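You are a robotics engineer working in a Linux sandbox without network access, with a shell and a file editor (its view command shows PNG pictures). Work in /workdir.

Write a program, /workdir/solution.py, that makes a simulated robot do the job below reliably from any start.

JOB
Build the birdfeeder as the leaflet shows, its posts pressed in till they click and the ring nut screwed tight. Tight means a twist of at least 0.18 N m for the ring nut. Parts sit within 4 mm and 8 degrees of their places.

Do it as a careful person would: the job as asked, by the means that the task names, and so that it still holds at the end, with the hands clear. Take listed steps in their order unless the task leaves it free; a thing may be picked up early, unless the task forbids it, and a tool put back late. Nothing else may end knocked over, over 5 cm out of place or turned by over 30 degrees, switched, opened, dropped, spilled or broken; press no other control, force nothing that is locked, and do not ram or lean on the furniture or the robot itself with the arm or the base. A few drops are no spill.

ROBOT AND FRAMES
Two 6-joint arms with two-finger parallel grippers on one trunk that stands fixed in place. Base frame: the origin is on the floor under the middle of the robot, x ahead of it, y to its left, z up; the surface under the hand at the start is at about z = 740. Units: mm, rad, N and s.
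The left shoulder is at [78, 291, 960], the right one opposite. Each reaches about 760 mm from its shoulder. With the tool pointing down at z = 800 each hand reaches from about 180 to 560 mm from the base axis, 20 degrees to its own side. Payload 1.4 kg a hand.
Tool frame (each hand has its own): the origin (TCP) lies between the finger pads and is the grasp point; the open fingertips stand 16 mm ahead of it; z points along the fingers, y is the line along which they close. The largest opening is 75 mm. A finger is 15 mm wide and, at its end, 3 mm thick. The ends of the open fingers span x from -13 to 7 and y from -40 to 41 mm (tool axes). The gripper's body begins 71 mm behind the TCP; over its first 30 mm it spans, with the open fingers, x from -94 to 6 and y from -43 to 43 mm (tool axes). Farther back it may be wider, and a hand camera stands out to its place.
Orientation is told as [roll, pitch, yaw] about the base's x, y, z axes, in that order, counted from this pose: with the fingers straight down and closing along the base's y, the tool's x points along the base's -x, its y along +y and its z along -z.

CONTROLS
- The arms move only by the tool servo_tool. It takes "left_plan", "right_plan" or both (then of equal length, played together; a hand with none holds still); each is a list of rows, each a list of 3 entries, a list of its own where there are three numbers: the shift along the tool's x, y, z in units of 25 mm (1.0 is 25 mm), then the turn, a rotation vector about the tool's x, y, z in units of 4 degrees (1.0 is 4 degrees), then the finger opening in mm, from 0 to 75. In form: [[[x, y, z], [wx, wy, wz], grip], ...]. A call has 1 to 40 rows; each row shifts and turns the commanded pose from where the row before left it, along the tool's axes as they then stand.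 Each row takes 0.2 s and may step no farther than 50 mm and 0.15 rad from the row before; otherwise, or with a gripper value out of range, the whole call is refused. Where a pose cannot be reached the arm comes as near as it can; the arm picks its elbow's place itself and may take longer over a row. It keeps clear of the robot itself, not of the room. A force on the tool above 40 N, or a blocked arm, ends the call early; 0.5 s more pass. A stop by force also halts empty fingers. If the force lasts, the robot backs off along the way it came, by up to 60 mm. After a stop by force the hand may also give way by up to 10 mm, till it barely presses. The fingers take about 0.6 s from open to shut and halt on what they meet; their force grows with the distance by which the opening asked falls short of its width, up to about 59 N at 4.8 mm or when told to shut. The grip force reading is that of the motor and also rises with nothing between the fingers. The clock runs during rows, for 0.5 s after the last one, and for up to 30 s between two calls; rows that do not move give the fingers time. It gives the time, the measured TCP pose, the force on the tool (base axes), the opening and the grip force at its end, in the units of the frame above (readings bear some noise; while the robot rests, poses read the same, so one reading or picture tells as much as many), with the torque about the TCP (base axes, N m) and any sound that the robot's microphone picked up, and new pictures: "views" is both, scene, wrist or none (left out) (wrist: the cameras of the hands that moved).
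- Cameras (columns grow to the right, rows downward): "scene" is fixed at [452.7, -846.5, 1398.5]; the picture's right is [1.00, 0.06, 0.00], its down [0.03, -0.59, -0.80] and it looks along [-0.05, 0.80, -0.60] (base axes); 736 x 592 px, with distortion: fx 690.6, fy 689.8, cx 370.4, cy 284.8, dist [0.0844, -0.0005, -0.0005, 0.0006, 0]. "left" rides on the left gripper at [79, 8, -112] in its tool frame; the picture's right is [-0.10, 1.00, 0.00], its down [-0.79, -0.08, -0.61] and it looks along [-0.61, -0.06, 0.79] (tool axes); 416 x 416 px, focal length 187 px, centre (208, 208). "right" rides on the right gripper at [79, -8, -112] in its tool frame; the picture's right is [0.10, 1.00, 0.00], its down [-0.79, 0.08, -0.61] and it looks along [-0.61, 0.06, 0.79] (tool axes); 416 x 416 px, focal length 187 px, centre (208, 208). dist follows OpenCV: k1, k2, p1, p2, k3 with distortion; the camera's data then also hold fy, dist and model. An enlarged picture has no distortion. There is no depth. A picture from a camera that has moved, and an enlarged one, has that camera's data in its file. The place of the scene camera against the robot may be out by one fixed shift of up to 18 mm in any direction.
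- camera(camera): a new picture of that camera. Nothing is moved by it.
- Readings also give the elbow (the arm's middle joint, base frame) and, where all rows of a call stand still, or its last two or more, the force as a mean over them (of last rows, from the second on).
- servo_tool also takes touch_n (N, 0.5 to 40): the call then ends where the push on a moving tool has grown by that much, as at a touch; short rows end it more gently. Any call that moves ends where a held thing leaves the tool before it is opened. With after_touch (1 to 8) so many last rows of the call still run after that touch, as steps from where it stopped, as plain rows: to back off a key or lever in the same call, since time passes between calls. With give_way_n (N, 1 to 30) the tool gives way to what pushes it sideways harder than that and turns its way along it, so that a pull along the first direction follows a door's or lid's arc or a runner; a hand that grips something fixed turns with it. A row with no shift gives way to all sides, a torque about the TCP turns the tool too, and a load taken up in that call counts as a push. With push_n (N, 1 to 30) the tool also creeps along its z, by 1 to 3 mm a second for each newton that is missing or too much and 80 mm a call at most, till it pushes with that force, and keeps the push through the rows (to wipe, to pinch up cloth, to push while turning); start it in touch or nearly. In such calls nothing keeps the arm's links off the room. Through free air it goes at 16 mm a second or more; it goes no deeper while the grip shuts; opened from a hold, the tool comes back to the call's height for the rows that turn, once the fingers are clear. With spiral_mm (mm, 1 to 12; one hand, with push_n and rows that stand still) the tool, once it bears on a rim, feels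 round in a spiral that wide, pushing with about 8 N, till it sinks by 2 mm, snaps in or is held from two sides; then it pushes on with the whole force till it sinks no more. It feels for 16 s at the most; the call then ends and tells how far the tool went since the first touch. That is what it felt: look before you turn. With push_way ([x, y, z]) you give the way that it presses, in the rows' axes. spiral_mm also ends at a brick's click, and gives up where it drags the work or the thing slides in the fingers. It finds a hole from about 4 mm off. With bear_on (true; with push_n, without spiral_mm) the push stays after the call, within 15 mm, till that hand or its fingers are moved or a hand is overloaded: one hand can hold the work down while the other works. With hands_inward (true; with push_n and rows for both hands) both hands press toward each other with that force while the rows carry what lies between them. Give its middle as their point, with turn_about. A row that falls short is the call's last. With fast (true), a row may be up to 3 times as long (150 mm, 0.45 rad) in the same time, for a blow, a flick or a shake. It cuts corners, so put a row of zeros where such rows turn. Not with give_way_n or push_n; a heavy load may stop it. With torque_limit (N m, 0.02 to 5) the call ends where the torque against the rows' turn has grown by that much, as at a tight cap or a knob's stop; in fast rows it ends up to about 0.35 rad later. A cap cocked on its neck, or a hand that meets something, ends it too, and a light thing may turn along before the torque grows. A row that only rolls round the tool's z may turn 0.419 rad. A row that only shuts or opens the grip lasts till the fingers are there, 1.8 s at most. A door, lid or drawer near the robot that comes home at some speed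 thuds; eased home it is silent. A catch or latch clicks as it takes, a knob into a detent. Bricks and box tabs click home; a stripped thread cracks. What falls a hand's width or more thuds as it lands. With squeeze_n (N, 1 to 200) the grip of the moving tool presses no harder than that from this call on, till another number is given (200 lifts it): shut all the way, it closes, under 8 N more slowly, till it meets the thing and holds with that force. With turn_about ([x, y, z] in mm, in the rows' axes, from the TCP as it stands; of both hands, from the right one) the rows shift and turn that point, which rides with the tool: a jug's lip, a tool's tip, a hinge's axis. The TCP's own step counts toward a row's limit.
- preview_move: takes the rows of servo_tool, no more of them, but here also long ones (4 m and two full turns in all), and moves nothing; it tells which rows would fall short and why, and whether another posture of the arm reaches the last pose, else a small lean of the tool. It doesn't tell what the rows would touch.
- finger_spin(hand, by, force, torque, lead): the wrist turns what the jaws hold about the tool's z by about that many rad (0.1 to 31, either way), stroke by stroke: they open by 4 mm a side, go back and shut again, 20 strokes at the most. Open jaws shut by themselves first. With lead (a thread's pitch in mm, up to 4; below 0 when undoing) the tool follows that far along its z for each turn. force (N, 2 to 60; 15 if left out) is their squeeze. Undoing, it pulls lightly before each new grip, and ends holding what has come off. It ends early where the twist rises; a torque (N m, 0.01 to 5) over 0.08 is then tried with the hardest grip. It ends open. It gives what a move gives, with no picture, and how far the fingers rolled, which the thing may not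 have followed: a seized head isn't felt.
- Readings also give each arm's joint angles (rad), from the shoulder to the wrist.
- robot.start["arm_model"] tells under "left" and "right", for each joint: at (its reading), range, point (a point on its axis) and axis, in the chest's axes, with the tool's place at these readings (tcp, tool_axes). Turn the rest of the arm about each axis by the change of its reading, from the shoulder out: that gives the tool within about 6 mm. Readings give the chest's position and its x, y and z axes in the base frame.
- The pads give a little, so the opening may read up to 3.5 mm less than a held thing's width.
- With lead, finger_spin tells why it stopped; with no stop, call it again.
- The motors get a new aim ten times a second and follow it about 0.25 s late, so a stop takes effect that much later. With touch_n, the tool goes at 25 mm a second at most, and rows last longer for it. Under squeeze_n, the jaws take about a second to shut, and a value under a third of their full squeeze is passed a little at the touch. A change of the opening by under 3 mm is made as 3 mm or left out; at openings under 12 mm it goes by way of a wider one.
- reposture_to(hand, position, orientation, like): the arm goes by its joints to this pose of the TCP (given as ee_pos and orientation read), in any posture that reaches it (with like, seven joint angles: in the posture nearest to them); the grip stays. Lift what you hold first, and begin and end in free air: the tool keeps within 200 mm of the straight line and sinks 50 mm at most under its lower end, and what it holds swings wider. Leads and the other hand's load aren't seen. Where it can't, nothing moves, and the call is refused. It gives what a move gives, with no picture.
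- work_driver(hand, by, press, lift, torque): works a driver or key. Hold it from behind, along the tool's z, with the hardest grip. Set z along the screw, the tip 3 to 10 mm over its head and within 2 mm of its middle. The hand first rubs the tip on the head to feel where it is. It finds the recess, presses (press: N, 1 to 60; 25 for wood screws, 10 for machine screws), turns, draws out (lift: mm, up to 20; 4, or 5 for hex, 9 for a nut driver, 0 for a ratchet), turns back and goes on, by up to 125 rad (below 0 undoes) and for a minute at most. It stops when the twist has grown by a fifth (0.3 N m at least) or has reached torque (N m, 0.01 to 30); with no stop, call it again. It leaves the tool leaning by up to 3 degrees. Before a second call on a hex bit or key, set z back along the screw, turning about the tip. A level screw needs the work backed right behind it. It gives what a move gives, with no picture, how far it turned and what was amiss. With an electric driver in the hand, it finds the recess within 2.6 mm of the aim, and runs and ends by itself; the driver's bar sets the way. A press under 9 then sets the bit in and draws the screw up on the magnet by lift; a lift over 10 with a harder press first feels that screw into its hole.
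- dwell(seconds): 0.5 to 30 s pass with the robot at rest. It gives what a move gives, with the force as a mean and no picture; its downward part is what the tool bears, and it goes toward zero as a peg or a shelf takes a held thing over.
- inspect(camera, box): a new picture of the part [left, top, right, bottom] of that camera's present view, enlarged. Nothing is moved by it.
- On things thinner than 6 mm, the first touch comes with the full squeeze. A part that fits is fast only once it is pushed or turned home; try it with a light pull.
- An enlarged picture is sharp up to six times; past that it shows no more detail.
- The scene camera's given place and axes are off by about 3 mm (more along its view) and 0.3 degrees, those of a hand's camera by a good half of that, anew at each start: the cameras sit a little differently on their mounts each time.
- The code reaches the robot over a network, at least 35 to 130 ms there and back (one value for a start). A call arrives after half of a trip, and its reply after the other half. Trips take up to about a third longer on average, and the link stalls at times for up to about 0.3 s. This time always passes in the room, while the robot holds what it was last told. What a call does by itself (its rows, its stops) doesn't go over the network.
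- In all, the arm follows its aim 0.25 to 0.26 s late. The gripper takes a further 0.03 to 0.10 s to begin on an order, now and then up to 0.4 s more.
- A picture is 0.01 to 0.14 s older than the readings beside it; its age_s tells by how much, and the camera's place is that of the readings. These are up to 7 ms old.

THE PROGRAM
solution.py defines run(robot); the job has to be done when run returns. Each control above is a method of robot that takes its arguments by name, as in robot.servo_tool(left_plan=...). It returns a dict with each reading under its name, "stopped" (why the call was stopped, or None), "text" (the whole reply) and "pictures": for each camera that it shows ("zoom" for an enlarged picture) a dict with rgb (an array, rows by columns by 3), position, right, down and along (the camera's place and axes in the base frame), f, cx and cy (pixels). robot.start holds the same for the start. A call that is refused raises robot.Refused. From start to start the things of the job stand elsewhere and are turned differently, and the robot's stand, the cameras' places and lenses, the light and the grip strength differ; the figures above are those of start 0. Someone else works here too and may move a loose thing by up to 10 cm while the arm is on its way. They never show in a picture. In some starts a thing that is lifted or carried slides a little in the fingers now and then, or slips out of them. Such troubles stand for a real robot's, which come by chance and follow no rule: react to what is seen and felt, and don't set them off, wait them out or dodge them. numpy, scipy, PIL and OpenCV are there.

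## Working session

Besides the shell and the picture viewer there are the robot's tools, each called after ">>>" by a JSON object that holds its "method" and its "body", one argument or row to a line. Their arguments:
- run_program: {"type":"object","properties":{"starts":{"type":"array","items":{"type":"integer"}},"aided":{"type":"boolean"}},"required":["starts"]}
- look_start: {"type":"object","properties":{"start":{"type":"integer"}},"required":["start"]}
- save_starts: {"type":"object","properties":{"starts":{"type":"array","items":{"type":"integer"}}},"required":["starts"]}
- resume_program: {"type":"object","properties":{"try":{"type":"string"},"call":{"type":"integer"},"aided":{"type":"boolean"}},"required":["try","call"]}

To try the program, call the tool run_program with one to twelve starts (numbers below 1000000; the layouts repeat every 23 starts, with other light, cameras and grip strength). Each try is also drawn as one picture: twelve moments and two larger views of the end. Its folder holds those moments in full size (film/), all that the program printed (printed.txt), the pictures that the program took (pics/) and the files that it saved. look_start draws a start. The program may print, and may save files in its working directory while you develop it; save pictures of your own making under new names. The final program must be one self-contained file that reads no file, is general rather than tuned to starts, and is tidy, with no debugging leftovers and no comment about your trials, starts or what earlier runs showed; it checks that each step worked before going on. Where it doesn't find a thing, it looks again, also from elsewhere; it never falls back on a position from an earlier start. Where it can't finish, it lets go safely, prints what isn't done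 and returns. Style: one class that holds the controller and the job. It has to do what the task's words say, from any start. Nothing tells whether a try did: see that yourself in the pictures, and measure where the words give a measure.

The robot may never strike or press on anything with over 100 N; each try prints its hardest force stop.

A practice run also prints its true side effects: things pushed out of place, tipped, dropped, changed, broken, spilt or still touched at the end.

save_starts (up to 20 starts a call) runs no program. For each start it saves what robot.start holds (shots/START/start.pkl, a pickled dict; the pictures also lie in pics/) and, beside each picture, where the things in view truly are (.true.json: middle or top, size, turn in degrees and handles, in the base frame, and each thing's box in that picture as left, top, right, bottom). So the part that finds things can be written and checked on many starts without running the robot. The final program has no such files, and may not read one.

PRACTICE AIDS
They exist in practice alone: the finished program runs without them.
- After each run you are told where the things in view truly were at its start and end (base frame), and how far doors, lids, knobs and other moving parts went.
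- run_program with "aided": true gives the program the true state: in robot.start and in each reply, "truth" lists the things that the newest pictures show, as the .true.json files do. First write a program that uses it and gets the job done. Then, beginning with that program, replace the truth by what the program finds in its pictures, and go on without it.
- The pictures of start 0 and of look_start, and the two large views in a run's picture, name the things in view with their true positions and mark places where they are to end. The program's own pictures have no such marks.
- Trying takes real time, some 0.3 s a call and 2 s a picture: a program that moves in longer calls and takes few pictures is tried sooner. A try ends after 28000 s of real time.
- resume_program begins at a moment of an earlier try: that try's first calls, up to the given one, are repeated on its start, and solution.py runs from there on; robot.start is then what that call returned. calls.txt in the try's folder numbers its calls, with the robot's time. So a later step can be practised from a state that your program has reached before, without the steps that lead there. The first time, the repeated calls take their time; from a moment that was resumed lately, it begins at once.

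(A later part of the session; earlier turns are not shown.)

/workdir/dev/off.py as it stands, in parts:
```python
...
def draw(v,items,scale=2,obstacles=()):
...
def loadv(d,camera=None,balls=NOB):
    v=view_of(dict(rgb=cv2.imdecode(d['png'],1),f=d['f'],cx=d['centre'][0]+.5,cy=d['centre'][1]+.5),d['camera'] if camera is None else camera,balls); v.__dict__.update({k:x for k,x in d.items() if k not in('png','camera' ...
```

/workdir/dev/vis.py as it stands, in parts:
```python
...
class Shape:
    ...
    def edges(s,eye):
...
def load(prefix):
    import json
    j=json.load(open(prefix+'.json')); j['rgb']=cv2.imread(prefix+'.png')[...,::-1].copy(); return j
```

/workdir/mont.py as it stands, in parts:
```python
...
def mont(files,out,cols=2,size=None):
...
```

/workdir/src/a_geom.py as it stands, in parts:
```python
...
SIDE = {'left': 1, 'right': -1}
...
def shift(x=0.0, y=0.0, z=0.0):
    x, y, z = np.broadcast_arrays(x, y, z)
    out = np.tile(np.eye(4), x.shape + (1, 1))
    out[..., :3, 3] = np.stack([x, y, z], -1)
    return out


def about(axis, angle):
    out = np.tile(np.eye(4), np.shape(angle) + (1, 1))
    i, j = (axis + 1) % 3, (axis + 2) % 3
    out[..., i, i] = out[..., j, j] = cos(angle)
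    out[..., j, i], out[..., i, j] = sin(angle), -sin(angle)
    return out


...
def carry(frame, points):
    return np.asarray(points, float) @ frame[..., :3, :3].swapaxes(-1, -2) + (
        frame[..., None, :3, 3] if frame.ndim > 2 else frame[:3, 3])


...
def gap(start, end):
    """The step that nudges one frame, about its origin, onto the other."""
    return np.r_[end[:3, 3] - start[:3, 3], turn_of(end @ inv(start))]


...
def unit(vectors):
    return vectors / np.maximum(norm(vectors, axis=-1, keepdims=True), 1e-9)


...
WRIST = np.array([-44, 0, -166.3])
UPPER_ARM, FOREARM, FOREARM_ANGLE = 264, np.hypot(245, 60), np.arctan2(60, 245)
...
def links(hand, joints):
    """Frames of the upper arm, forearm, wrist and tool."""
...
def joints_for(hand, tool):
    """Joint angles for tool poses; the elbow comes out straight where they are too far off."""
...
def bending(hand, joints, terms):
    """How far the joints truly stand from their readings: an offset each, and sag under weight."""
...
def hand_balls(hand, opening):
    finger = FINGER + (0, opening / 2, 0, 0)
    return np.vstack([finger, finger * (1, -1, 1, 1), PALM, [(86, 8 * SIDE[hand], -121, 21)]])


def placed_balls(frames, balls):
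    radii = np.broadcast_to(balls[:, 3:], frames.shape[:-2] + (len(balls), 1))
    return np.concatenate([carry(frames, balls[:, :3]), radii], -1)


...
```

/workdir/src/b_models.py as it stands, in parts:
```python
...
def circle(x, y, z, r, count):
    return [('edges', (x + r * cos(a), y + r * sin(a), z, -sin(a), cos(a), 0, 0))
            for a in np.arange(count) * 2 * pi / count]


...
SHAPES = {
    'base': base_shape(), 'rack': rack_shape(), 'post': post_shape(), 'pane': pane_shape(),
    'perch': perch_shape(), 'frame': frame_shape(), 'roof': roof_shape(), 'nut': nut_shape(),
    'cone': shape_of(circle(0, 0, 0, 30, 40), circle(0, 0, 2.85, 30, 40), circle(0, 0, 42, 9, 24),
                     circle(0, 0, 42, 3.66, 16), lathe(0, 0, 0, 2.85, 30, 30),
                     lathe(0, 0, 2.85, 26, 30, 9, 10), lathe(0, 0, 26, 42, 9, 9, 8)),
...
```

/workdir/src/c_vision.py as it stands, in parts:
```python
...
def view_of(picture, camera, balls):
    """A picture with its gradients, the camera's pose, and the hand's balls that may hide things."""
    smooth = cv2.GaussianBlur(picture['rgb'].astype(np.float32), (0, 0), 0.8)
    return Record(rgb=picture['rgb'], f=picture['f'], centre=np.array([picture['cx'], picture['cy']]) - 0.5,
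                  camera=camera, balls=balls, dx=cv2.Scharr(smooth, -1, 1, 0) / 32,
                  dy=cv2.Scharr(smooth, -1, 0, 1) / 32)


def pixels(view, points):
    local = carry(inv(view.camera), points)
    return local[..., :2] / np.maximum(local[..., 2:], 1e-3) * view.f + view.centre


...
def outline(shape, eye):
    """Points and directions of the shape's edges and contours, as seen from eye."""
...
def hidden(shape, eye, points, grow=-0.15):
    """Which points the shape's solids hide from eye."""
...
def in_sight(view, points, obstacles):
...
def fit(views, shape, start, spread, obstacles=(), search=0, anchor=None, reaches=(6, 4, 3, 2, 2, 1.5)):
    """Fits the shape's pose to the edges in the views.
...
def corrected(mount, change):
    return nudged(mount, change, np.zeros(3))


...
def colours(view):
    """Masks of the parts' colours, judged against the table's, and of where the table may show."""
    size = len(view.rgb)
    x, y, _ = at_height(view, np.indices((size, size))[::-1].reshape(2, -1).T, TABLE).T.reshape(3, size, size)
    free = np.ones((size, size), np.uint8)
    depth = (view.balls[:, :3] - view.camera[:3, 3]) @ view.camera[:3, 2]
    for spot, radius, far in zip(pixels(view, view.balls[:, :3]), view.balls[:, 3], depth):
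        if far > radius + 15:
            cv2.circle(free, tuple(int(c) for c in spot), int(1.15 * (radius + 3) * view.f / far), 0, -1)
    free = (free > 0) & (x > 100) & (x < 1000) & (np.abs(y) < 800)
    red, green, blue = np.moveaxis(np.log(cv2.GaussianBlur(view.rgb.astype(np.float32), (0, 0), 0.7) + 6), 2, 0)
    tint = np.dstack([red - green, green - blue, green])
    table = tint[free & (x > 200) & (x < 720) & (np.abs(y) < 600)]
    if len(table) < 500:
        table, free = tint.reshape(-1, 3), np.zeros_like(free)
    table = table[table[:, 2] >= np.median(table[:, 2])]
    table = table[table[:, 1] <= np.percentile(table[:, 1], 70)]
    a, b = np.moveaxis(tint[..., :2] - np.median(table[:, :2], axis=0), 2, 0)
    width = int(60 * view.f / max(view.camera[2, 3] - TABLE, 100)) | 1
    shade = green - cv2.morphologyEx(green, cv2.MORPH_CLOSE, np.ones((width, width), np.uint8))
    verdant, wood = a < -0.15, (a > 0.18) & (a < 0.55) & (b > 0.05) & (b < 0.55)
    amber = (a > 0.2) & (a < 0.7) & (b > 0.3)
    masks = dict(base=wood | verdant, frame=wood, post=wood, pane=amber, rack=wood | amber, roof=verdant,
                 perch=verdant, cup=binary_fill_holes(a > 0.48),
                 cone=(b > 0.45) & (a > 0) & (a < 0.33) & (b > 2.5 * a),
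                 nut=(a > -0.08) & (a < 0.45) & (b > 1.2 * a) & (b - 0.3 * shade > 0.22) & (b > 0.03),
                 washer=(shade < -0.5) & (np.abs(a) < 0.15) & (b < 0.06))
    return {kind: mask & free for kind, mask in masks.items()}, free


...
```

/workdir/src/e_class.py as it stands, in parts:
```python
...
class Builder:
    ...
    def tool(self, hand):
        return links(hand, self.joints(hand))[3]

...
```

```bash
cd /workdir && cat src/e_class.py dev/tail.py dev/x_collect.py dev/off.py build.sh /tmp/f10.py
```

```text
# ---------------------------------------------------------------- the job

class Trouble(Exception):
    """A step did not work out."""


class Builder:
    """Moves the arms, keeps track of the parts and builds the feeder."""

    def __init__(self, robot):
        self.robot, self.reading = robot, robot.start
        self.random = np.random.default_rng(0)
        self.things, self.base, self.sightings = [], None, []
        self.fixtures = [(SHAPES['chest'], np.eye(4))]
        self.arms = {}
        for hand in SIDE:
            picture, aim = robot.start['pictures'][hand], self.read_pose(hand)
            axes = Rotation.from_matrix(np.array([picture[key] for key in ('right', 'down', 'along')]).T)
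            self.arms[hand] = Record(aim=aim, opening=75.0, terms=np.zeros(9), load=None,
                                     mount=inv(aim) @ pose(picture['position'], axes.as_rotvec()))

    # ------------------------------------------------------------ where the hands are

    def read_pose(self, hand):
        turn = Rotation.from_euler('xyz', self.reading[hand + '_orientation'])
        return pose(self.reading[hand + '_ee_pos'], turn.as_rotvec()) @ about(1, pi)

    def joints(self, hand):
        read = joints_for(hand, self.read_pose(hand))
        return read + bending(hand, read, self.arms[hand].terms)

    def tool(self, hand):
        return links(hand, self.joints(hand))[3]

    def aims_for(self, hand, joints):
        """The poses to command so that the joints truly come to these angles."""
        terms = self.arms[hand].terms
        return links(hand, joints - bending(hand, joints - bending(hand, joints, terms), terms))[3]

    def width(self, hand):
        return self.reading[hand + '_width']

    def obstacles(self, hand=None, without=None):
        """All that stands about, as (shape, pose); for a hand, the other arm too."""
        loads = [arm.load for arm in self.arms.values()] + [without]
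        out = self.fixtures + [(SHAPES[thing.kind], thing.pose) for thing in self.things
                               if not any(thing is load for load in loads)]
        if hand:
            coarse = np.array([(-20, 0, -10, 40), (-44, 0, -70, 65), (-44, 0, -150, 40), (60, 0, -121, 45)], float)
            balls = arm_balls(OTHER[hand], self.joints(OTHER[hand]), coarse)
            out.append((shape_of(*(lathe(x, y, z - r, z + r, r, r) for x, y, z, r in balls)), np.eye(4)))
        return out

    # ------------------------------------------------------------ moving

    def play(self, hand, aims, **options):
        """Sends the hand through commanded poses, a row each. Returns why it was stopped, if it was."""
        arm = self.arms[hand]
        for first in range(0, len(aims), 40):
            rows = []
            for aim in aims[first:first + 40]:
                step = inv(arm.aim) @ aim
                rows.append([list(step[:3, 3] / 25), list(turn_of(step) / radians(4)), float(arm.opening)])
                arm.aim = aim
            self.reading = self.robot.servo_tool(**{hand + '_plan': rows}, **options)
            if self.reading['stopped']:
                arm.aim = self.read_pose(hand)
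                return self.reading['stopped']
        return None

    def glide(self, hand, aim, pace=20.0, rests=0, **options):
        """Moves the commanded pose straight to aim, by at most pace mm a row."""
        start = self.arms[hand].aim
        step = gap(start, aim)
        count = int(max(norm(step[:3]) / pace, norm(step[3:]) / 0.1)) + 1
        aims = [nudged(start, step * k / count, start[:3, 3]) for k in range(1, count + 1)]
        return self.play(hand, aims + [aim] * rests, **options)

    def reach(self, hand, tool, pace=20.0, **options):
        """Moves the hand straight to a true pose."""
        return self.glide(hand, self.aims_for(hand, joints_for(hand, tool)), pace, **options)

    def travel(self, hand, tool):
        """Takes the hand and its load to a true pose, round whatever is in the way."""
        arm = self.arms[hand]
        balls = hand_balls(hand, max(self.width(hand), arm.opening))
        if arm.load:
            balls = np.vstack([balls, placed_balls(inv(arm.load.grip), balls_of(SHAPES[arm.load.kind]))])
        corners = route(hand, self.joints(hand), joints_for(hand, tool), balls, self.obstacles(hand), self.random)
        if corners is None:
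            raise Trouble('there is no free way for the %s hand' % hand)
        fine = np.vstack([np.linspace(a, b, 200) for a, b in zip(corners, corners[1:])])
        aims = self.aims_for(hand, fine)
        steps = inv(aims[:-1]) @ aims[1:]
        effort = np.r_[0, np.cumsum(np.maximum(norm(steps[:, :3, 3], axis=1) / 36, norm(turn_of(steps), axis=1) / 0.125))]
        to_corner = np.abs(effort[:, None] - np.r_[effort[::200], effort[-1]]).min(1)
        rows = np.r_[0, np.cumsum(np.diff(effort) / np.minimum(0.25 + 0.75 * to_corner[1:], 1))]
        picks = np.searchsorted(rows, np.linspace(0, rows[-1], int(rows[-1]) + 2)[1:]).clip(0, len(aims) - 1)
        slack = gap(arm.aim, aims[0])
        if norm(slack[:3]) > 5 or norm(slack[3:]) > 0.03:
            self.glide(hand, aims[0])
        if self.play(hand, aims[picks]):
            raise Trouble('the %s arm was stopped on its way' % hand)

    def set_fingers(self, hand, opening, squeeze=200):
        self.arms[hand].opening = opening
        self.play(hand, [self.arms[hand].aim], squeeze_n=squeeze)

    def park(self, hand):
        self.travel(hand, shift(250, 440 * SIDE[hand], 1030) @ pointing(0.5 * SIDE[hand], 0.3))

    # ------------------------------------------------------------ looking

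    def look(self, hand, points=None, border=12.0):
        """A picture from the hand's camera, enlarged round the points if any are given."""
        camera = self.tool(hand) @ self.arms[hand].mount
        if points is None:
            picture = self.robot.camera(camera=hand)['pictures'][hand]
        else:
            whole = self.robot.start['pictures'][hand]
            size = len(whole['rgb'])
            spots = pixels(Record(camera=camera, f=whole['f'], centre=(whole['cx'], whole['cy'])), points).clip(0, size)
            half = np.clip(np.ptp(spots, axis=0).max() / 2 + border, size / 12, size / 2)
            middle = ((spots.min(0) + spots.max(0)) / 2).clip(half, size - half)
            box = np.r_[middle - half, middle + half].clip(0, size)
            picture = self.robot.inspect(camera=hand, box=[float(side) for side in box])['pictures']['zoom']
        view = view_of(picture, camera, placed_balls(self.tool(hand), hand_balls(hand, self.width(hand))))
        view.hand, view.read = hand, joints_for(hand, self.read_pose(hand))
        return view

    def gazes(self, hand, point, distances, headings, tilts, least=15.0):
        """Free poses from which the hand's camera has the point above the fingertips."""
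        azimuth = np.arctan2(point[1] - 300 * SIDE[hand], point[0] - 60)
        heading, tilt, far = np.array(list(product(radians(headings), radians(tilts), distances))).T
        seen = self.arms[hand].mount[:3, 3] + np.outer(far, (-0.24, 0, 0.97))
        tools = shift(*point) @ pointing(azimuth + heading, tilt) @ shift(*-seen.T)
        value = merit(hand, tools, 75, self.obstacles(hand), least + 4)
        return tools[value > least]

# ================= dev =================
import pickle, time, os, traceback
np.set_printoptions(precision=2,suppress=True,linewidth=170)
def log(*a):
    with open('log.txt','a') as f: print(*a,file=f)
def draw(v,items,scale=1,obstacles=()):
    im=cv2.resize(v.rgb[...,::-1],None,fx=scale,fy=scale,interpolation=cv2.INTER_CUBIC)
    for sh,T in items:
        P,uv,n=samples(v,sh,T,obstacles)
        if not len(P): continue
        d,w=nearest_edges(v,uv,n,2)
        for p,dd,ww in zip((uv+0.5)*scale-0.5,d,w):
            cv2.circle(im,tuple(np.round(p*16).astype(int).tolist()),14,(255,255,0) if abs(dd)<1.2 and ww>0.2 else (255,0,255),-1,cv2.LINE_AA,4)
    return im
def ty(T):
    z=T[:3,2]; y=T[:3,1]; yaw=np.arctan2(-y[0],y[1]); return '%d/%d/%d'%(np.degrees(yaw),np.degrees(np.arctan2(z[0]*cos(yaw)+z[1]*sin(yaw),-z[2])),np.degrees(np.arcsin(y[2])))
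def g6(a,b): 
    g=gap(a,b); return np.r_[g[:3],np.degrees(g[3:])]
def from_truth(L):
    W=[]
    for t in L:
        kind=t['name'].split()[-1]; x,y,_=t['centre']; a=radians(t['yaw'])
        if kind=='post':
            rack=shift(x,y,TABLE)@about(2,a+pi/2)@shift(0,-105); W.append(('rack',rack))
            for kk in RACK_PLACES: W+=[(kk,rack@p) for p in RACK_PLACES[kk]]
        elif kind!='pane' and kind in SHAPES: W.append((kind,shift(x,y,TABLE)@about(2,a)))
    return W
class Proxy:
    def __init__(s,robot,n=0): s._r=robot; s.n=n; s.start=robot.start; s.Refused=robot.Refused; s.truth=robot.start.get('truth')
    def __getattr__(s,name):
        f=getattr(s._r,name)
        def call(**k):
            s.n+=1; r=f(**k)
            if r.get('truth'): s.truth=r['truth']
            return r
        return call
def run(robot):
    b=Builder(Proxy(robot)); V=[]
    def keep(v,tag):
        V.append(dict(tag=tag,png=cv2.imencode('.png',v.rgb)[1],f=v.f,centre=v.centre,camera=v.camera,hand=v.hand,read=v.read,width=b.width(v.hand),mount=b.arms[v.hand].mount))
    W=from_truth(robot.start['truth'])
    b.things=[Record(kind=k,pose=p) for k,p in W]; base=[p for k,p in W if k=='base'][0]
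    try:
      for h in SIDE: b.park(h)
      for h in SIDE:
        s=SIDE[h]
        for k,(x,y,z,a,t) in enumerate([(270,440,1010,.2,.1),(430,440,1040,.1,.45),(400,150,1040,-.2,.45),(270,150,1010,-.2,.1)]):
            b.travel(h,shift(x,s*y,z)@pointing(s*a,t)); log(h,b.reading['t'],g6(b.arms[h].aim,b.read_pose(h)))
            keep(b.look(h),'survey')
            for box in ([0,0,208,208],[208,0,416,208]):
                v=view_of(b.robot.inspect(camera=h,box=box)['pictures']['zoom'],b.tool(h)@b.arms[h].mount,np.zeros((0,4))); v.hand=h; v.read=joints_for(h,b.read_pose(h)); keep(v,'half')
            if k==0:
                for w in (30,75):
                    b.set_fingers(h,w); keep(b.look(h,carry(b.tool(h),[(7,-45,16),(7,45,16),(7,0,-30)]),5),'fingers')
        T=b.gazes(h,carry(base,(0,0,20)),(250,300,360),range(-60,61,20),range(-10,60,15)); Q=joints_for(h,T)*[1,1,1,1,1,.5]
        pick=[0]
        while len(pick)<9: pick.append(norm(Q[:,None]-Q[pick],axis=2).min(1).argmax())
        pick=pick[1:]; log(len(T))
        while pick:
            i=min(pick,key=lambda i:norm((joints_for(h,T[i])-b.joints(h))*LEVERS)); pick.remove(i)
            b.travel(h,T[i]); log(h,b.reading['t'],ty(T[i]),g6(b.arms[h].aim,b.read_pose(h)))
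            keep(b.look(h,carry(base,[(i*115,j*115,12) for i,j in CORNERS])),'base')
        b.park(h)
    except Exception: log(traceback.format_exc()); print('EXC')
    pickle.dump(dict(V=V,W=W,truth=robot.start['truth']),open('data.pkl','wb'))
import sys,json,glob,time,pickle
for f in sorted(glob.glob('/workdir/src/[a-d]_*.py')): exec(compile(open(f).read(),f,'exec'))
np.set_printoptions(precision=2,suppress=True,linewidth=170)
def truth(k):
    T={}
    for f in sorted(glob.glob(f'/workdir/shots/{k}/pics/*.true.json')):
        for t in json.load(open(f))['things']: T[(t['name'],tuple(t['centre']))]=t
    return from_truth(T.values())
def from_truth(L):
    W=[]
    for t in L:
        kind=t['name'].split()[-1]; x,y,_=t['centre']; a=radians(t['yaw'])
        if kind=='post':
            rack=shift(x,y,TABLE)@about(2,a+pi/2)@shift(0,-105); W.append(('rack',rack))
            for kk in RACK_PLACES: W+=[(kk,rack@p) for p in RACK_PLACES[kk]]
        elif kind!='pane' and kind in SHAPES: W.append((kind,shift(x,y,TABLE)@about(2,a)))
    return W
def ty(T):
    z=T[:3,2]; y=T[:3,1]; yaw=np.arctan2(-y[0],y[1]); return '%d/%d'%(np.degrees(yaw),np.degrees(np.arctan2(z[0]*cos(yaw)+z[1]*sin(yaw),-z[2])))
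def draw(v,items,scale=2,obstacles=()):
    im=cv2.resize(v.rgb[...,::-1],None,fx=scale,fy=scale,interpolation=cv2.INTER_CUBIC)
    for sh,T in items:
        P,uv,n=samples(v,sh,T,obstacles)
        if not len(P): continue
        d,w=nearest_edges(v,uv,n,2)
        for p,dd,ww in zip((uv+0.5)*scale-0.5,d,w):
            cv2.circle(im,tuple(np.round(p*16).astype(int).tolist()),18,(255,255,0) if abs(dd)<1.2 and ww>0.2 else (255,0,255),-1,cv2.LINE_AA,4)
    return im
def campose(p):
    T=np.eye(4); T[:3,:3]=Rotation.from_matrix(np.array([p['right'],p['down'],p['along']],float).T).as_matrix(); T[:3,3]=p['position']; return T
def toolpose(r,h):
    T=np.eye(4); T[:3,:3]=Rotation.from_euler('xyz',r[h+'_orientation']).as_matrix(); T[:3,3]=r[h+'_ee_pos']; return T@about(1,pi)
sys.path.insert(0,'/workdir'); from mont import mont
NOB=np.zeros((0,4))
def start_views(k):
    s=pickle.load(open(f'/workdir/shots/{k}/start.pkl','rb')); out=[]
    for h in SIDE:
        p=s['pictures'][h]; v=view_of(p,campose(p),placed_balls(toolpose(s,h),hand_balls(h,75))); v.hand=h; v.mount=inv(toolpose(s,h))@v.camera; v.k=k
        v.truth=json.load(open(f'/workdir/shots/{k}/pics/000_{h}.true.json'))['things']; out.append(v)
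    return out
SHOTS=sorted(int(f.split('/')[-1]) for f in glob.glob('/workdir/shots/*'))
def bundle(fn,par,obs,free=None,iters=3,reach=2.5,spread=(50,50,50,30,30,30),sd=5):
    """obs: list of [views,T]; refines dims and poses"""
    par=dict(par); keys=free or list(par); p0=np.array([par[k] for k in keys],float); T0=[o[1] for o in obs]; Wp=1/np.r_[spread[:3],radians(spread[3:])]
    for it in range(iters):
        sh=fn(**par); data=[]
        for k,(vs,T) in enumerate(obs):
            for v in vs:
                P,uv,n=samples(v,sh,T)
                if len(P)<3: continue
                allp=outline(sh,carry(inv(T),v.camera[:3,3]))[0]; idx=norm(P[:,None]-allp,axis=2).argmin(1)
                d,w=nearest_edges(v,uv,n,reach); data.append((k,v,idx,uv+d[:,None]*n,n,w))
        def res(p,xs):
            s=fn(**{**par,**dict(zip(keys,p))}); out=[]
            for k,v,idx,tg,n,w in data:
                T=nudged(obs[k][1],xs[k],obs[k][1][:3,3]); P=outline(s,carry(inv(T),v.camera[:3,3]))[0][idx]
                out.append(((tg-pixels(v,carry(T,P)))*n).sum(1))
            return np.concatenate(out)
        p=np.array([par[k] for k in keys],float); xs=np.zeros((len(obs),6)); W=np.concatenate([d[5] for d in data]); own=np.concatenate([[d[0]]*len(d[2]) for d in data])
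        for inner in range(3):
            r=res(p,xs); J=np.zeros((len(r),len(p)+6*len(obs)))
            for i in range(len(p)):
                q=p.copy(); q[i]+=1e-3; J[:,i]=(res(q,xs)-r)/1e-3
            for i in range(6):
                x=xs.copy(); x[:,i]+=1e-4; J[np.arange(len(r)),len(p)+6*own+i]=(res(p,x)-r)/1e-4
            w=W/(1+(r/(reach*0.3))**2)**2; pr=np.r_[np.full(len(p),1/sd**2),np.tile(Wp**2,len(obs))]; dev=np.r_[p-p0,np.ravel([gap(a,o[1])+x for a,o,x in zip(T0,obs,xs)])]
            H=J.T@(J*w[:,None])+np.diag(pr); dx=-np.linalg.solve(H,J.T@(w*r)+pr*dev); p+=dx[:len(p)]; xs+=dx[len(p):].reshape(-1,6)
        par.update(zip(keys,p))
        for k in range(len(obs)): obs[k][1]=nudged(obs[k][1],xs[k],obs[k][1][:3,3])
    e=np.sqrt(np.diag(inv(H)))[:len(p)]*0.4
    print('rms %.2f in %.2f'%(np.sqrt((w*r*r).sum()/w.sum()),(np.abs(r)<1).mean()),' '.join('%s=%.2f(%.2f)'%(k,par[k],x) for k,x in zip(keys,e)))
    return par
def loadv(d,camera=None,balls=NOB):
    v=view_of(dict(rgb=cv2.imdecode(d['png'],1),f=d['f'],cx=d['centre'][0]+.5,cy=d['centre'][1]+.5),d['camera'] if camera is None else camera,balls); v.__dict__.update({k:x for k,x in d.items() if k not in('png','camera','f','centre','balls')}); return v
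#!/bin/bash
# build.sh [experiment]  -> solution.py
cd /workdir
if [ -z "$1" ]; then cat src/[a-z]_*.py > solution.py; else cat src/[a-z]_*.py dev/tail.py dev/x_$1.py > solution.py; fi
python3 -m py_compile solution.py && wc -l solution.py
exec(open('/workdir/dev/off.py').read())
D=pickle.load(open('/workdir/runs/010_start0/data.pkl','rb')); CAL={}
for h in SIDE:
    d=[d for d in D['V'] if d['tag']=='fingers' and d['hand']==h][1]; v=loadv(d,d['mount'])
    r=fit([v],fingers_shape(d['width']),np.eye(4),(3,3,3,.15,.15,.15),search=14,anchor=(0,0,0)); mount=inv(r.pose)@d['mount']; print(h,r.quality,r.pose[:3,3])
    base=shift(452,157,740)@about(2,-pi/2); terms=np.zeros(9); m=mount; S=[]; worst=0; ims=[]
    for d in D['V']:
        if d['tag']=='base' and d['hand']==h:
            tool=links(h,d['read']+bending(h,d['read'],terms))[3]; v=loadv(d,tool@m,placed_balls(tool,hand_balls(h,75)))
            t0=time.time(); r=fit([v],SHAPES['base'],base,(20,20,20,4,4,4),search=40,reaches=(12,8,6,4,3,2,2,1.5)); e=gap(base,r.pose)
            ims.append(draw(v,[(SHAPES["base"],r.pose)]))
            if r.quality>.5: S.append((d['read'],inv(v.camera)@r.pose)); terms,m,base,worst=calibration(h,mount,S,base)
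            print('q%.2f'%r.quality,r.count,np.r_[e[:3],np.degrees(e[3:])],'worst %.1f'%worst,base[:2,3],'%.2fs'%(time.time()-t0))
    mont(ims,"/tmp/m%s.png"%h[0],4,330); print(terms,gap(mount,m)); CAL[h]=(terms,m)
pickle.dump(CAL,open('/tmp/cal0.pkl','wb'))
```

```bash
cd /workdir && python3 - <<'E'
import re
s=open('src/c_vision.py').read()
s=s.replace('''    smooth = cv2.GaussianBlur(picture['rgb'].astype(np.float32), (0, 0), 0.8)
''','''    smooth = cv2.GaussianBlur(picture['rgb'].astype(np.float32), (0, 0), 0.8)
    balls = balls[(balls[:, :3] - camera[:3, 3]) @ camera[:3, 2] > balls[:, 3] + 15]
''')
s=s.replace('''        if far > radius + 15:
            cv2.circle(free''','''        cv2.circle(free''')
open('src/c_vision.py','w').write(s)
E
OMP_NUM_THREADS=1 python3 /tmp/f10.py
```

```text
left 0.9295774647887324 [ 2.91 -1.11 -1.  ]
q0.98 586 [-11.26  12.69  -7.37   1.15   3.02   0.8 ] worst 0.1 [466.54 159.11] 0.10s
q0.98 523 [-0.56 -1.15 -0.46 -0.17  0.14  0.01] worst 0.3 [468.06 156.42] 0.09s
q0.96 564 [-0.02 -2.62  2.59 -0.15 -0.15 -0.02] worst 0.6 [463.83 156.96] 0.09s
q0.94 533 [ 0.2   0.37 -0.57  0.13 -0.05  0.34] worst 0.8 [464.25 156.83] 0.09s
q0.94 646 [-0.8   1.02 -1.65  0.41  0.03 -0.06] worst 0.8 [463.69 156.36] 0.09s
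q0.95 668 [-1.9  -2.04  1.01 -0.08  0.13 -0.13] worst 0.9 [463.92 155.85] 0.09s
q0.98 632 [-0.03 -1.4   1.29 -0.14  0.27 -0.38] worst 1.1 [464.69 155.64] 0.09s
q0.88 622 [ 0.95 -4.35  2.66 -0.38  0.19 -0.11] worst 1.8 [464.18 154.79] 0.10s
[ 0.   -0.34 -0.17 -2.94 -0.84 -1.54  0.05  0.    0.45] [ 0.1  -0.17  0.42 -0.   -0.   -0.  ]
right 0.9315068493150684 [ 0.98 -1.42  0.98]
q0.94 664 [ 2.4   2.08  5.16  1.48  0.38 -2.31] worst 0.0 [456.22 149.31] 0.09s
q0.92 657 [-1.65  1.67 -0.35  0.43  0.32 -0.26] worst 0.6 [452.27 155.53] 0.10s
q0.90 654 [-0.82 -0.22 -1.62 -0.14  0.48  0.07] worst 0.8 [452.36 156.59] 0.10s
q0.91 662 [-0.23 -0.98 -2.8  -0.11  0.36  0.16] worst 0.9 [450.27 156.65] 0.10s
q0.91 659 [-1.69  1.82 -0.35  0.07 -0.01  0.21] worst 1.1 [451.15 157.45] 0.10s
q0.88 624 [ 1.38 -0.34  0.86  0.03 -0.01 -0.26] worst 1.1 [451.12 157.6 ] 0.10s
q0.95 675 [-0.55 -0.45 -0.12  0.01  0.26  0.22] worst 1.1 [451.5  157.49] 0.10s
q0.80 567 [ 0.12 -0.34 -0.08  0.18 -0.05  0.05] worst 1.2 [451.35 157.08] 0.10s
[ 0.   -0.09 -0.08 -0.35 -0.37 -2.66  0.02  0.11  0.06] [-0.26  0.42  0.04  0.    0.   -0.  ]
```

```bash
cd /workdir && cat > /tmp/f11.py <<'E'
exec(open('/workdir/dev/off.py').read())
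D=pickle.load(open('/workdir/runs/010_start0/data.pkl','rb')); CAL=pickle.load(open('/tmp/cal0.pkl','rb'))
W=[(k,p) for k,p in D['W']]; ims=[]
print([(k,p[:2,3]) for k,p in W])
for d in D['V']:
    if d['tag']=='survey':
        h=d['hand']; terms,m=CAL[h]; tool=links(h,d['read']+bending(h,d['read'],terms))[3]; v=loadv(d,tool@m,placed_balls(tool,hand_balls(h,d['width'])))
        ims.append(draw(v,[(SHAPES[k],p) for k,p in W if k!='base']))
mont(ims,'/tmp/m.png',4,480)
E
OMP_NUM_THREADS=1 python3 /tmp/f11.py; cat mont.py
```

```text
[('base', array([435., 100.])), ('cone', array([310., 356.])), ('perch', array([ 251., -178.])), ('perch', array([589.,  35.])), ('perch', array([252.,   0.])), ('perch', array([ 654., -365.])), ('cup', array([609., 178.])), ('cup', array([259., 202.])), ('frame', array([291., 491.])), ('roof', array([606., 424.])), ('washer', array([252.,  98.])), ('rack', array([ 524.17, -199.98])), ('post', array([526., -95.])), ('post', array([ 524.78, -164.99])), ('post', array([ 523.56, -234.98])), ('post', array([ 522.33, -304.97])), ('pane', array([ 416.27, -136.09])), ('pane', array([ 414.1 , -260.07])), ('pane', array([ 468.26, -137.  ])), ('pane', array([ 466.09, -260.98]))]
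import sys, cv2, numpy as np
def mont(files,out,cols=2,size=None):
    ims=[cv2.imread(f) if isinstance(f,str) else f for f in files]
    if size: ims=[cv2.resize(i,(size,int(i.shape[0]*size/i.shape[1])),interpolation=cv2.INTER_AREA) for i in ims]
    h=max(i.shape[0] for i in ims); w=max(i.shape[1] for i in ims)
    rows=(len(ims)+cols-1)//cols
    can=np.zeros((rows*h,cols*w,3),np.uint8)
    for k,i in enumerate(ims):
        can[(k//cols)*h:(k//cols)*h+i.shape[0],(k%cols)*w:(k%cols)*w+i.shape[1]]=i
    cv2.imwrite(out,can)
if __name__=='__main__':
    mont(sys.argv[4:],sys.argv[1],int(sys.argv[2]),int(sys.argv[3]) or None)
```

View /tmp/m.png

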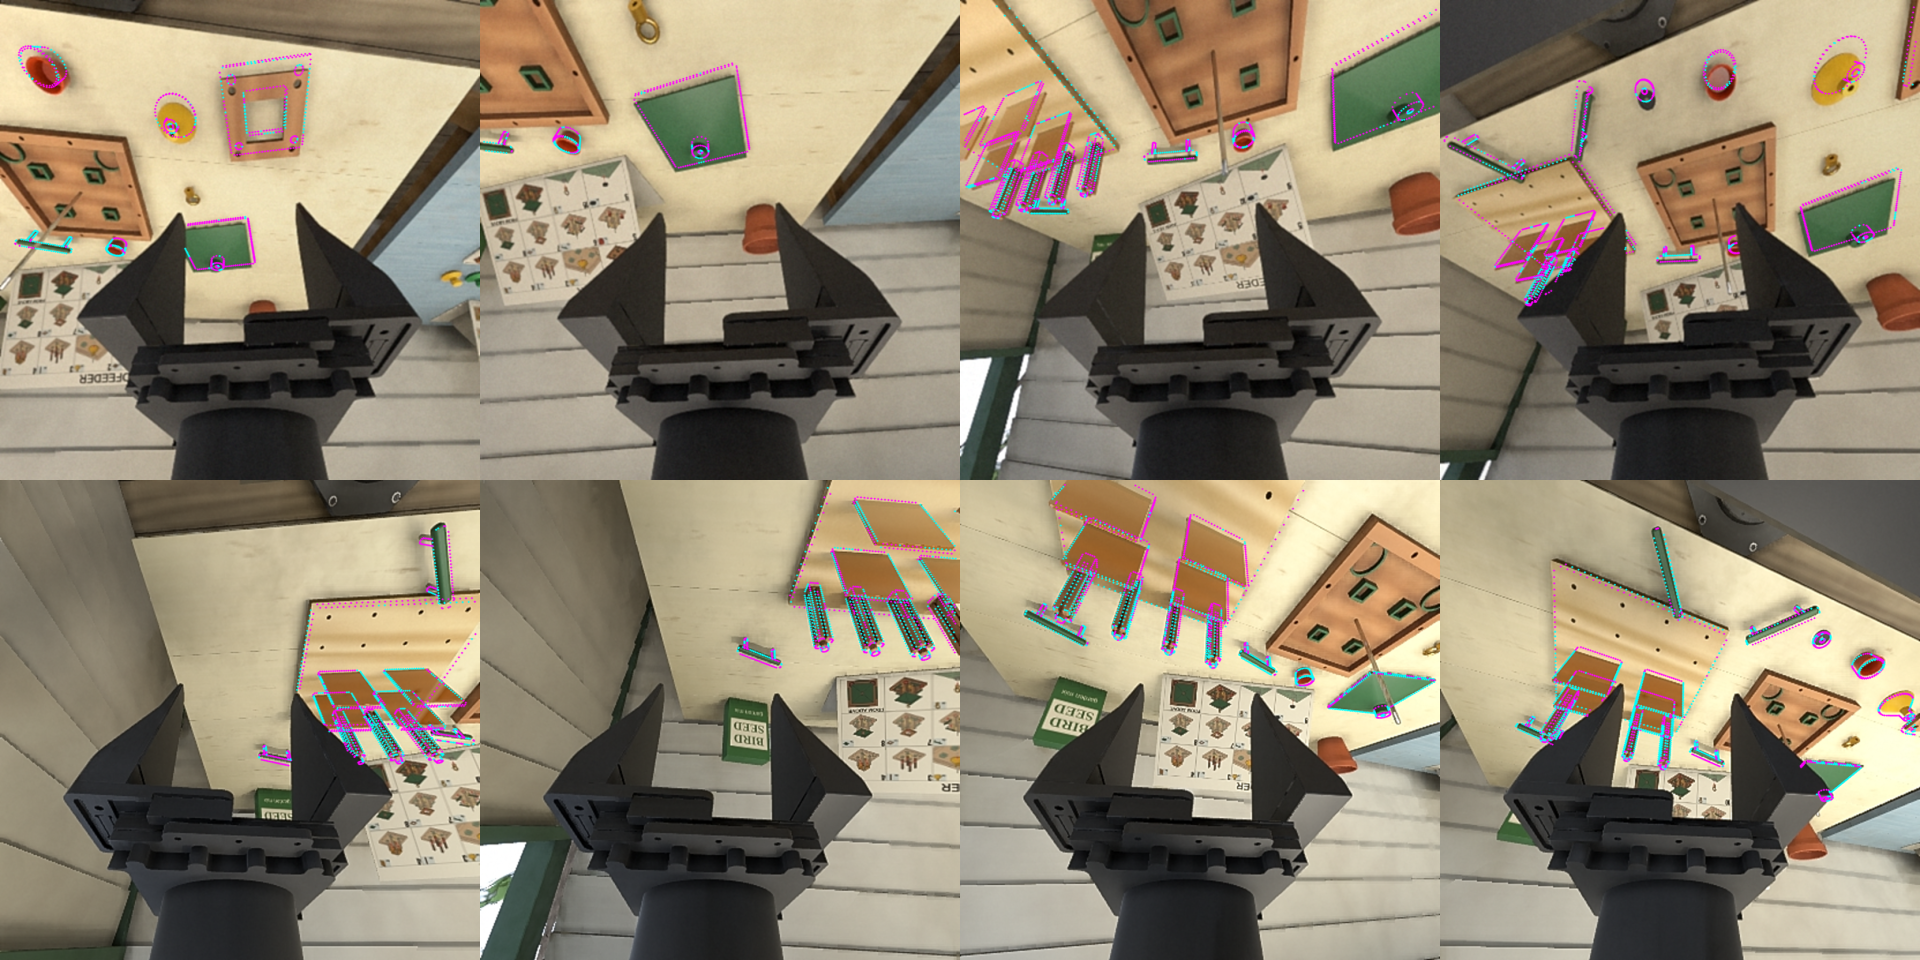

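```bash
cd /workdir && cat > /tmp/f12.py <<'E'
exec(open('/workdir/dev/off.py').read())
D=pickle.load(open('/workdir/runs/010_start0/data.pkl','rb')); CAL=pickle.load(open('/tmp/cal0.pkl','rb'))
W=[(k,p) for k,p in D['W'] if k not in('base','rack')]+[('base',shift(452,157,740)@about(2,-pi/2))]
def merged(W):
    E=[];F=[];B=[];L=[]
    for k,p in W:
        s=SHAPES[k]; R=p[:3,:3]
        E.append(np.c_[carry(p,s.edges[:,:3]),s.edges[:,3:6]@R.T,s.edges[:,6]])
        f=s.flanks.copy(); f[:,:3]=carry(p,f[:,:3]); F.append(f)
    return Record(edges=np.vstack(E),flanks=np.vstack(F),blocks=np.zeros((0,6)),lathes=np.zeros((0,6)),middle=np.zeros(3))
M=merged(W); OB=[(SHAPES[k],p) for k,p in W]
import builtins
_h=hidden
def samples(view, shape, where, obstacles=()):
    eye = carry(inv(where), view.camera[:3, 3])
    points, along = outline(shape, eye)
    seen = (norm(np.cross(along, unit(points - eye)), axis=1) > 0.2)
    for s,p in OB: seen[seen]=~hidden(s,carry(inv(p),eye),carry(inv(p),points[seen]))
    seen[seen] = in_sight(view, carry(where, points[seen]), ())
    points, along = points[seen], along[seen]
    spots = pixels(view, carry(where, points))
    along = unit(pixels(view, carry(where, points + 0.1 * along)) - spots)
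    return points, spots, along[:, ::-1] * (-1, 1)
out=[]
for h in SIDE:
  terms,m=CAL[h]
  for d in D['V']:
    if d['tag'] in('survey','base') and d['hand']==h:
        tool=links(h,d['read']+bending(h,d['read'],terms))[3]; v=loadv(d,tool@m,placed_balls(tool,hand_balls(h,d['width'])))
        r=fit([v],M,np.eye(4),(20,20,20,3,3,3),search=20,anchor=v.camera[:3,3],reaches=(10,8,6,4,3,2,2,1.5))
        cam=inv(r.pose)@v.camera; q=joints_for(h,cam@inv(m)); out.append((h,d['read'],cam,m,r.information))
        tq=np.degrees(bending(h,d['read'],np.r_[np.zeros(6),1,1,1]))[1:4]
        print(h[0],d['tag'][0],'q%.2f'%r.quality,'%4d'%r.count,d['read'],np.degrees(q-d['read']),tq)
pickle.dump(out,open('/tmp/cams0.pkl','wb'))
E
OMP_NUM_THREADS=1 python3 /tmp/f12.py
```

```text
l s q0.86 1346 [-0.55 -0.    1.69  1.35  1.53 -0.35] [-2.51 -2.67  2.33 -2.72 -1.76 -2.76] [4.76 4.76 0.23]
l s q0.88  532 [-0.39  0.26  1.3   1.15  1.45 -0.27] [-1.21  1.01 -2.57  0.36 -1.25 -1.68] [7.17 5.12 0.7 ]
l s q0.74 1511 [0.43 0.16 1.43 1.11 1.67 0.21] [ 0.98 -2.37  2.24 -2.56 -0.13  0.02] [6.41 5.16 0.71]
l s q0.81 1706 [0.58 0.02 1.66 1.36 1.61 0.38] [ 1.54 -2.81  2.69 -3.07 -0.15  0.87] [4.94 4.76 0.23]
l b q0.79  793 [ 0.4   0.11  1.7   1.01  1.43 -0.4 ] [ 1.18 -2.55  2.5  -2.97  0.14  0.19] [5.98 5.1  0.54]
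l b q0.80 1138 [ 0.32 -0.06  2.23  0.43  1.29 -0.43] [ 0.97 -2.87  2.22 -2.47  0.27 -0.2 ] [4.61 5.11 0.83]
l b q0.87  960 [ 0.8  -0.21  2.2   0.65  1.93  0.56] [ 2.32 -1.59  0.98 -1.3   0.86  1.23] [3.63 5.27 0.78]
l b q0.80 1185 [ 0.53 -0.37  2.77 -0.13  1.61  0.03] [ 2.05 -3.73  1.48 -0.48  1.11  0.04] [2.15 5.   1.2 ]
l b q0.80 1495 [-0.23  0.02  2.22  0.72  0.72 -1.33] [-0.7  -2.99  2.41 -2.09 -0.82 -1.75] [4.63 4.47 0.32]
l b q0.53 1079 [-0.24  0.49  1.62  1.26  0.72 -1.87] [-0.23 -1.11  2.42 -3.35 -0.93 -2.97] [ 7.84  4.16 -0.2 ]
l b q0.89  780 [0.46 0.68 1.06 1.36 1.64 1.01] [ 0.5  -3.38  5.52 -5.16 -0.49  0.07] [9.64 4.72 0.17]
l b q0.80  872 [1.06 0.51 1.7  1.   2.44 1.65] [ 1.49  0.04  0.7  -1.05 -0.46  2.07] [8.05 4.21 0.01]
r s q0.73  799 [-0.55  0.    1.69  1.36  1.53 -0.35] [-0.5  -1.38  1.84 -1.06 -1.3  -2.58] [4.78 4.76 0.23]
r s q0.74  711 [-0.39  0.26  1.3   1.15  1.45 -0.26] [ 2.49  1.01 -3.29  2.75  2.95 -0.79] [7.14 5.12 0.7 ]
r s q0.80 1789 [0.43 0.17 1.42 1.12 1.66 0.21] [ 0.23 -0.71  1.3  -0.85 -0.35 -2.13] [6.45 5.15 0.7 ]
r s q0.78 1631 [0.58 0.02 1.67 1.36 1.62 0.38] [ 0.06 -0.38  0.6  -0.52 -0.37 -2.09] [4.92 4.76 0.23]
r b q0.83  900 [1.03 0.24 1.73 0.63 1.87 0.47] [-0.26 -0.02  0.64 -0.53 -0.57 -2.93] [7.19 5.32 0.82]
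r b q0.85  889 [ 1.01  0.42  2.03 -0.1   1.97  0.37] [-0.32  0.15  0.49 -0.64 -0.97 -3.2 ] [7.95 4.76 1.09]
r b q0.84 1206 [ 0.74  0.55  1.61  0.42  1.34 -0.35] [-0.02  0.12  0.47 -0.41 -0.34 -2.83] [9.26 5.17 0.87]
r b q0.85 1373 [ 0.32  0.33  1.87  0.53  0.79 -1.02] [ 0.22 -0.12  0.42 -0.32 -0.12 -2.44] [7.38 4.84 0.61]
r b q0.84 1105 [ 0.5   0.01  2.32  0.07  1.07 -0.47] [-0.21  0.16  0.29 -0.28 -0.42 -2.79] [5.06 5.   1.02]
r b q0.81  927 [ 0.85 -0.11  2.46 -0.07  1.59  0.02] [-0.32  0.17  0.54 -0.61 -0.88 -3.14] [4.22 5.12 1.19]
r b q0.84  950 [ 0.79  0.77  0.96  1.08  1.45 -0.36] [ 0.03  0.06  0.53 -0.46 -0.23 -2.66] [10.57  5.11  0.57]
r b q0.84 1150 [ 0.27  0.84  1.04  1.29  0.7  -1.6 ] [ 0.14  0.13  0.16 -0.35 -0.22 -2.4 ] [10.47  4.61  0.06]
```

```bash
cd /workdir && cat > /tmp/f13.py <<'E'
exec(open('/workdir/dev/off.py').read())
C=pickle.load(open('/tmp/cams0.pkl','rb'))
def fk(hand,q,g):
    side=SIDE[hand]
    upper = shift(60+g['bx'], 300 * side+g['by'], 960+g['bz'])@about(0,radians(g['rx']))@about(1,radians(g['ry'])) @ about(2, -side * q[0]) @ shift(20+g['l0']) @ about(1, q[1])
    fore = upper @ shift(z=UPPER_ARM+g['l1']) @ about(1, q[2] - pi / 2)
    wrist = fore @ shift(245+g['l2'], 0, 60) @ about(1, q[3] - pi / 2)
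    return (wrist @ shift(z=-74-g['l3']) @ about(0, side * (q[4] - pi / 2)) @ about(2, side * q[5]) @ about(1, pi) @ shift(*-WRIST))
names=['bx','by','bz','rx','ry','l0','l1','l2','l3']+['o%d'%i for i in range(6)]+['s1','s2','s3']+['k%d'%i for i in range(6)]+['m%d'%i for i in range(6)]
def go(h,free):
    rows=[c for c in C if c[0]==h]
    def res(x):
        g=dict.fromkeys(names,0.); g.update(zip(free,x)); out=[]
        for _,read,cam,m,info in rows:
            q=read+bending(h,read,np.array([g[k] for k in names[9:18]]))+np.array([g['k%d'%i] for i in range(6)])*radians(read-[0,0,1.7,0.7,1.57,0])
            c=fk(h,q,g)@corrected(m,np.array([g['m%d'%i] for i in range(6)])*[1,1,1,pi/180,pi/180,pi/180])
            e=gap(cam,c); cov=inv(info)+np.diag(np.r_[[.2]*3,[.001]*3]**2); out.append(np.linalg.solve(np.linalg.cholesky(cov),e))
        return np.r_[np.concatenate(out),np.array([v/(.5 if k[0]=='m' else 20) for k,v in zip(free,x)])]
    r=least_squares(res,np.zeros(len(free)),loss='soft_l1',f_scale=2); sd=np.sqrt(np.diag(inv(r.jac.T@r.jac)))
    print(h,'cost %.0f'%r.cost,' '.join('%s=%.2f(%.1f)'%a for a in zip(free,r.x,sd) if a[0][0]!='m'))
B=names[9:18]+names[24:]
for h in SIDE:
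    go(h,B); go(h,B+['bx','by','bz']); go(h,B+['bx','by','bz','rx','ry']); go(h,B+names[5:9]); go(h,B+names[18:24]); go(h,B+names[:9]); go(h,names)
E
OMP_NUM_THREADS=1 python3 /tmp/f13.py
```

```text
left cost 569 o0=0.51(0.1) o1=-3.00(0.1) o2=2.31(0.4) o3=-3.24(0.1) o4=-0.72(0.0) o5=-0.12(0.5) s1=0.25(0.0) s2=-0.15(0.1) s3=0.76(0.2)
left cost 254 o0=-0.46(0.1) o1=-0.25(0.1) o2=0.61(0.3) o3=-3.13(0.1) o4=-0.78(0.0) o5=-1.48(0.4) s1=0.05(0.0) s2=-0.17(0.1) s3=0.75(0.1) bx=-14.00(0.5) by=-1.76(0.6) bz=1.76(0.8)
left cost 169 o0=-0.40(0.1) o1=0.48(0.1) o2=0.47(0.3) o3=-3.11(0.1) o4=-0.91(0.1) o5=-1.22(0.4) s1=0.05(0.0) s2=-0.14(0.1) s3=0.54(0.1) bx=-14.27(0.4) by=-1.23(0.4) bz=-0.73(0.7) rx=0.09(0.1) ry=-1.06(0.1)
left cost 477 o0=0.47(0.0) o1=-0.51(0.5) o2=-1.37(0.8) o3=-2.81(0.1) o4=-0.83(0.0) o5=0.04(0.5) s1=0.05(0.0) s2=0.21(0.1) s3=0.62(0.2) l0=-11.48(2.1) l1=3.12(1.0) l2=-1.06(1.0) l3=10.87(1.4)
left cost 356 o0=-0.14(0.1) o1=-1.72(0.9) o2=3.66(0.8) o3=-1.99(0.2) o4=-0.76(0.0) o5=0.12(0.6) s1=-0.10(0.2) s2=-0.41(0.2) s3=0.55(0.2) k0=1.37(0.1) k1=2.45(1.2) k2=-0.18(0.2) k3=-0.66(0.2) k4=-0.45(0.1) k5=1.12(0.1)
left cost 165 o0=-0.37(0.1) o1=0.26(0.3) o2=0.24(0.5) o3=-3.07(0.2) o4=-0.91(0.1) o5=-1.23(0.4) s1=0.07(0.0) s2=-0.07(0.1) s3=0.51(0.1) bx=-14.59(0.4) by=-0.88(0.5) bz=-0.57(1.3) rx=0.07(0.1) ry=-1.09(0.1) l0=-0.67(1.3) l1=1.23(0.7) l2=1.30(0.7) l3=1.19(1.1)
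left cost 139 bx=-13.35(0.6) by=-0.82(0.5) bz=1.55(4.1) rx=-0.04(0.1) ry=-1.10(0.1) l0=-0.81(4.2) l1=1.40(3.2) l2=0.84(3.5) l3=0.23(1.3) o0=-0.42(0.1) o1=1.00(0.8) o2=0.51(0.8) o3=-3.02(0.8) o4=-0.89(0.0) o5=-1.12(0.4) s1=-0.05(0.2) s2=-0.09(0.2) s3=0.71(0.6) k0=0.28(0.1) k1=0.78(1.4) k2=-0.04(0.7) k3=0.03(0.8) k4=-0.66(0.1) k5=0.38(0.1)
right cost 190 o0=-0.09(0.0) o1=-0.71(0.1) o2=0.15(0.4) o3=-0.56(0.1) o4=-0.32(0.0) o5=-2.58(0.4) s1=0.05(0.0) s2=0.09(0.1) s3=0.45(0.1)
right cost 168 o0=-0.13(0.1) o1=-1.29(0.2) o2=0.65(0.4) o3=-0.45(0.1) o4=-0.33(0.0) o5=-2.55(0.4) s1=0.08(0.0) s2=0.06(0.1) s3=0.38(0.1) bx=1.62(0.5) by=1.77(0.4) bz=-1.58(0.9)
right cost 122 o0=-0.15(0.1) o1=-0.66(0.2) o2=0.91(0.4) o3=-0.38(0.1) o4=-0.58(0.1) o5=-2.56(0.4) s1=0.06(0.0) s2=-0.05(0.1) s3=0.29(0.1) bx=0.60(0.5) by=1.19(0.5) bz=-2.25(0.9) rx=-0.14(0.1) ry=-0.55(0.1)
right cost 178 o0=-0.12(0.0) o1=-1.02(0.3) o2=-0.05(0.5) o3=-0.37(0.1) o4=-0.37(0.0) o5=-2.55(0.4) s1=0.07(0.0) s2=0.14(0.1) s3=0.31(0.1) l0=-0.98(1.0) l1=-0.22(0.5) l2=2.11(0.5) l3=-0.51(0.8)
right cost 174 o0=-0.15(0.1) o1=-1.19(0.4) o2=0.00(0.7) o3=-0.27(0.2) o4=-0.43(0.1) o5=-2.69(0.4) s1=0.13(0.1) s2=0.09(0.1) s3=0.53(0.2) k0=0.05(0.1) k1=-0.38(0.5) k2=0.19(0.1) k3=0.09(0.1) k4=-0.48(0.1) k5=0.03(0.1)
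right cost 119 o0=-0.12(0.1) o1=-0.26(0.3) o2=0.43(0.5) o3=-0.38(0.2) o4=-0.57(0.1) o5=-2.59(0.4) s1=0.04(0.0) s2=-0.00(0.1) s3=0.28(0.1) bx=1.12(0.6) by=1.43(0.5) bz=-1.95(1.6) rx=-0.14(0.1) ry=-0.56(0.1) l0=-2.07(1.1) l1=0.17(0.5) l2=0.26(0.7) l3=0.42(1.1)
right cost 92 bx=2.86(0.8) by=3.54(0.6) bz=-1.46(2.7) rx=-0.08(0.1) ry=-0.43(0.1) l0=-2.50(3.4) l1=-0.95(2.5) l2=-0.53(2.6) l3=-0.20(1.3) o0=-0.42(0.1) o1=0.15(0.6) o2=-0.99(0.8) o3=0.32(0.5) o4=-0.60(0.1) o5=-2.90(0.5) s1=-0.09(0.1) s2=0.29(0.1) s3=-0.20(0.4) k0=0.39(0.1) k1=1.20(0.7) k2=0.10(0.6) k3=-0.32(0.5) k4=-0.49(0.1) k5=0.24(0.1)
```

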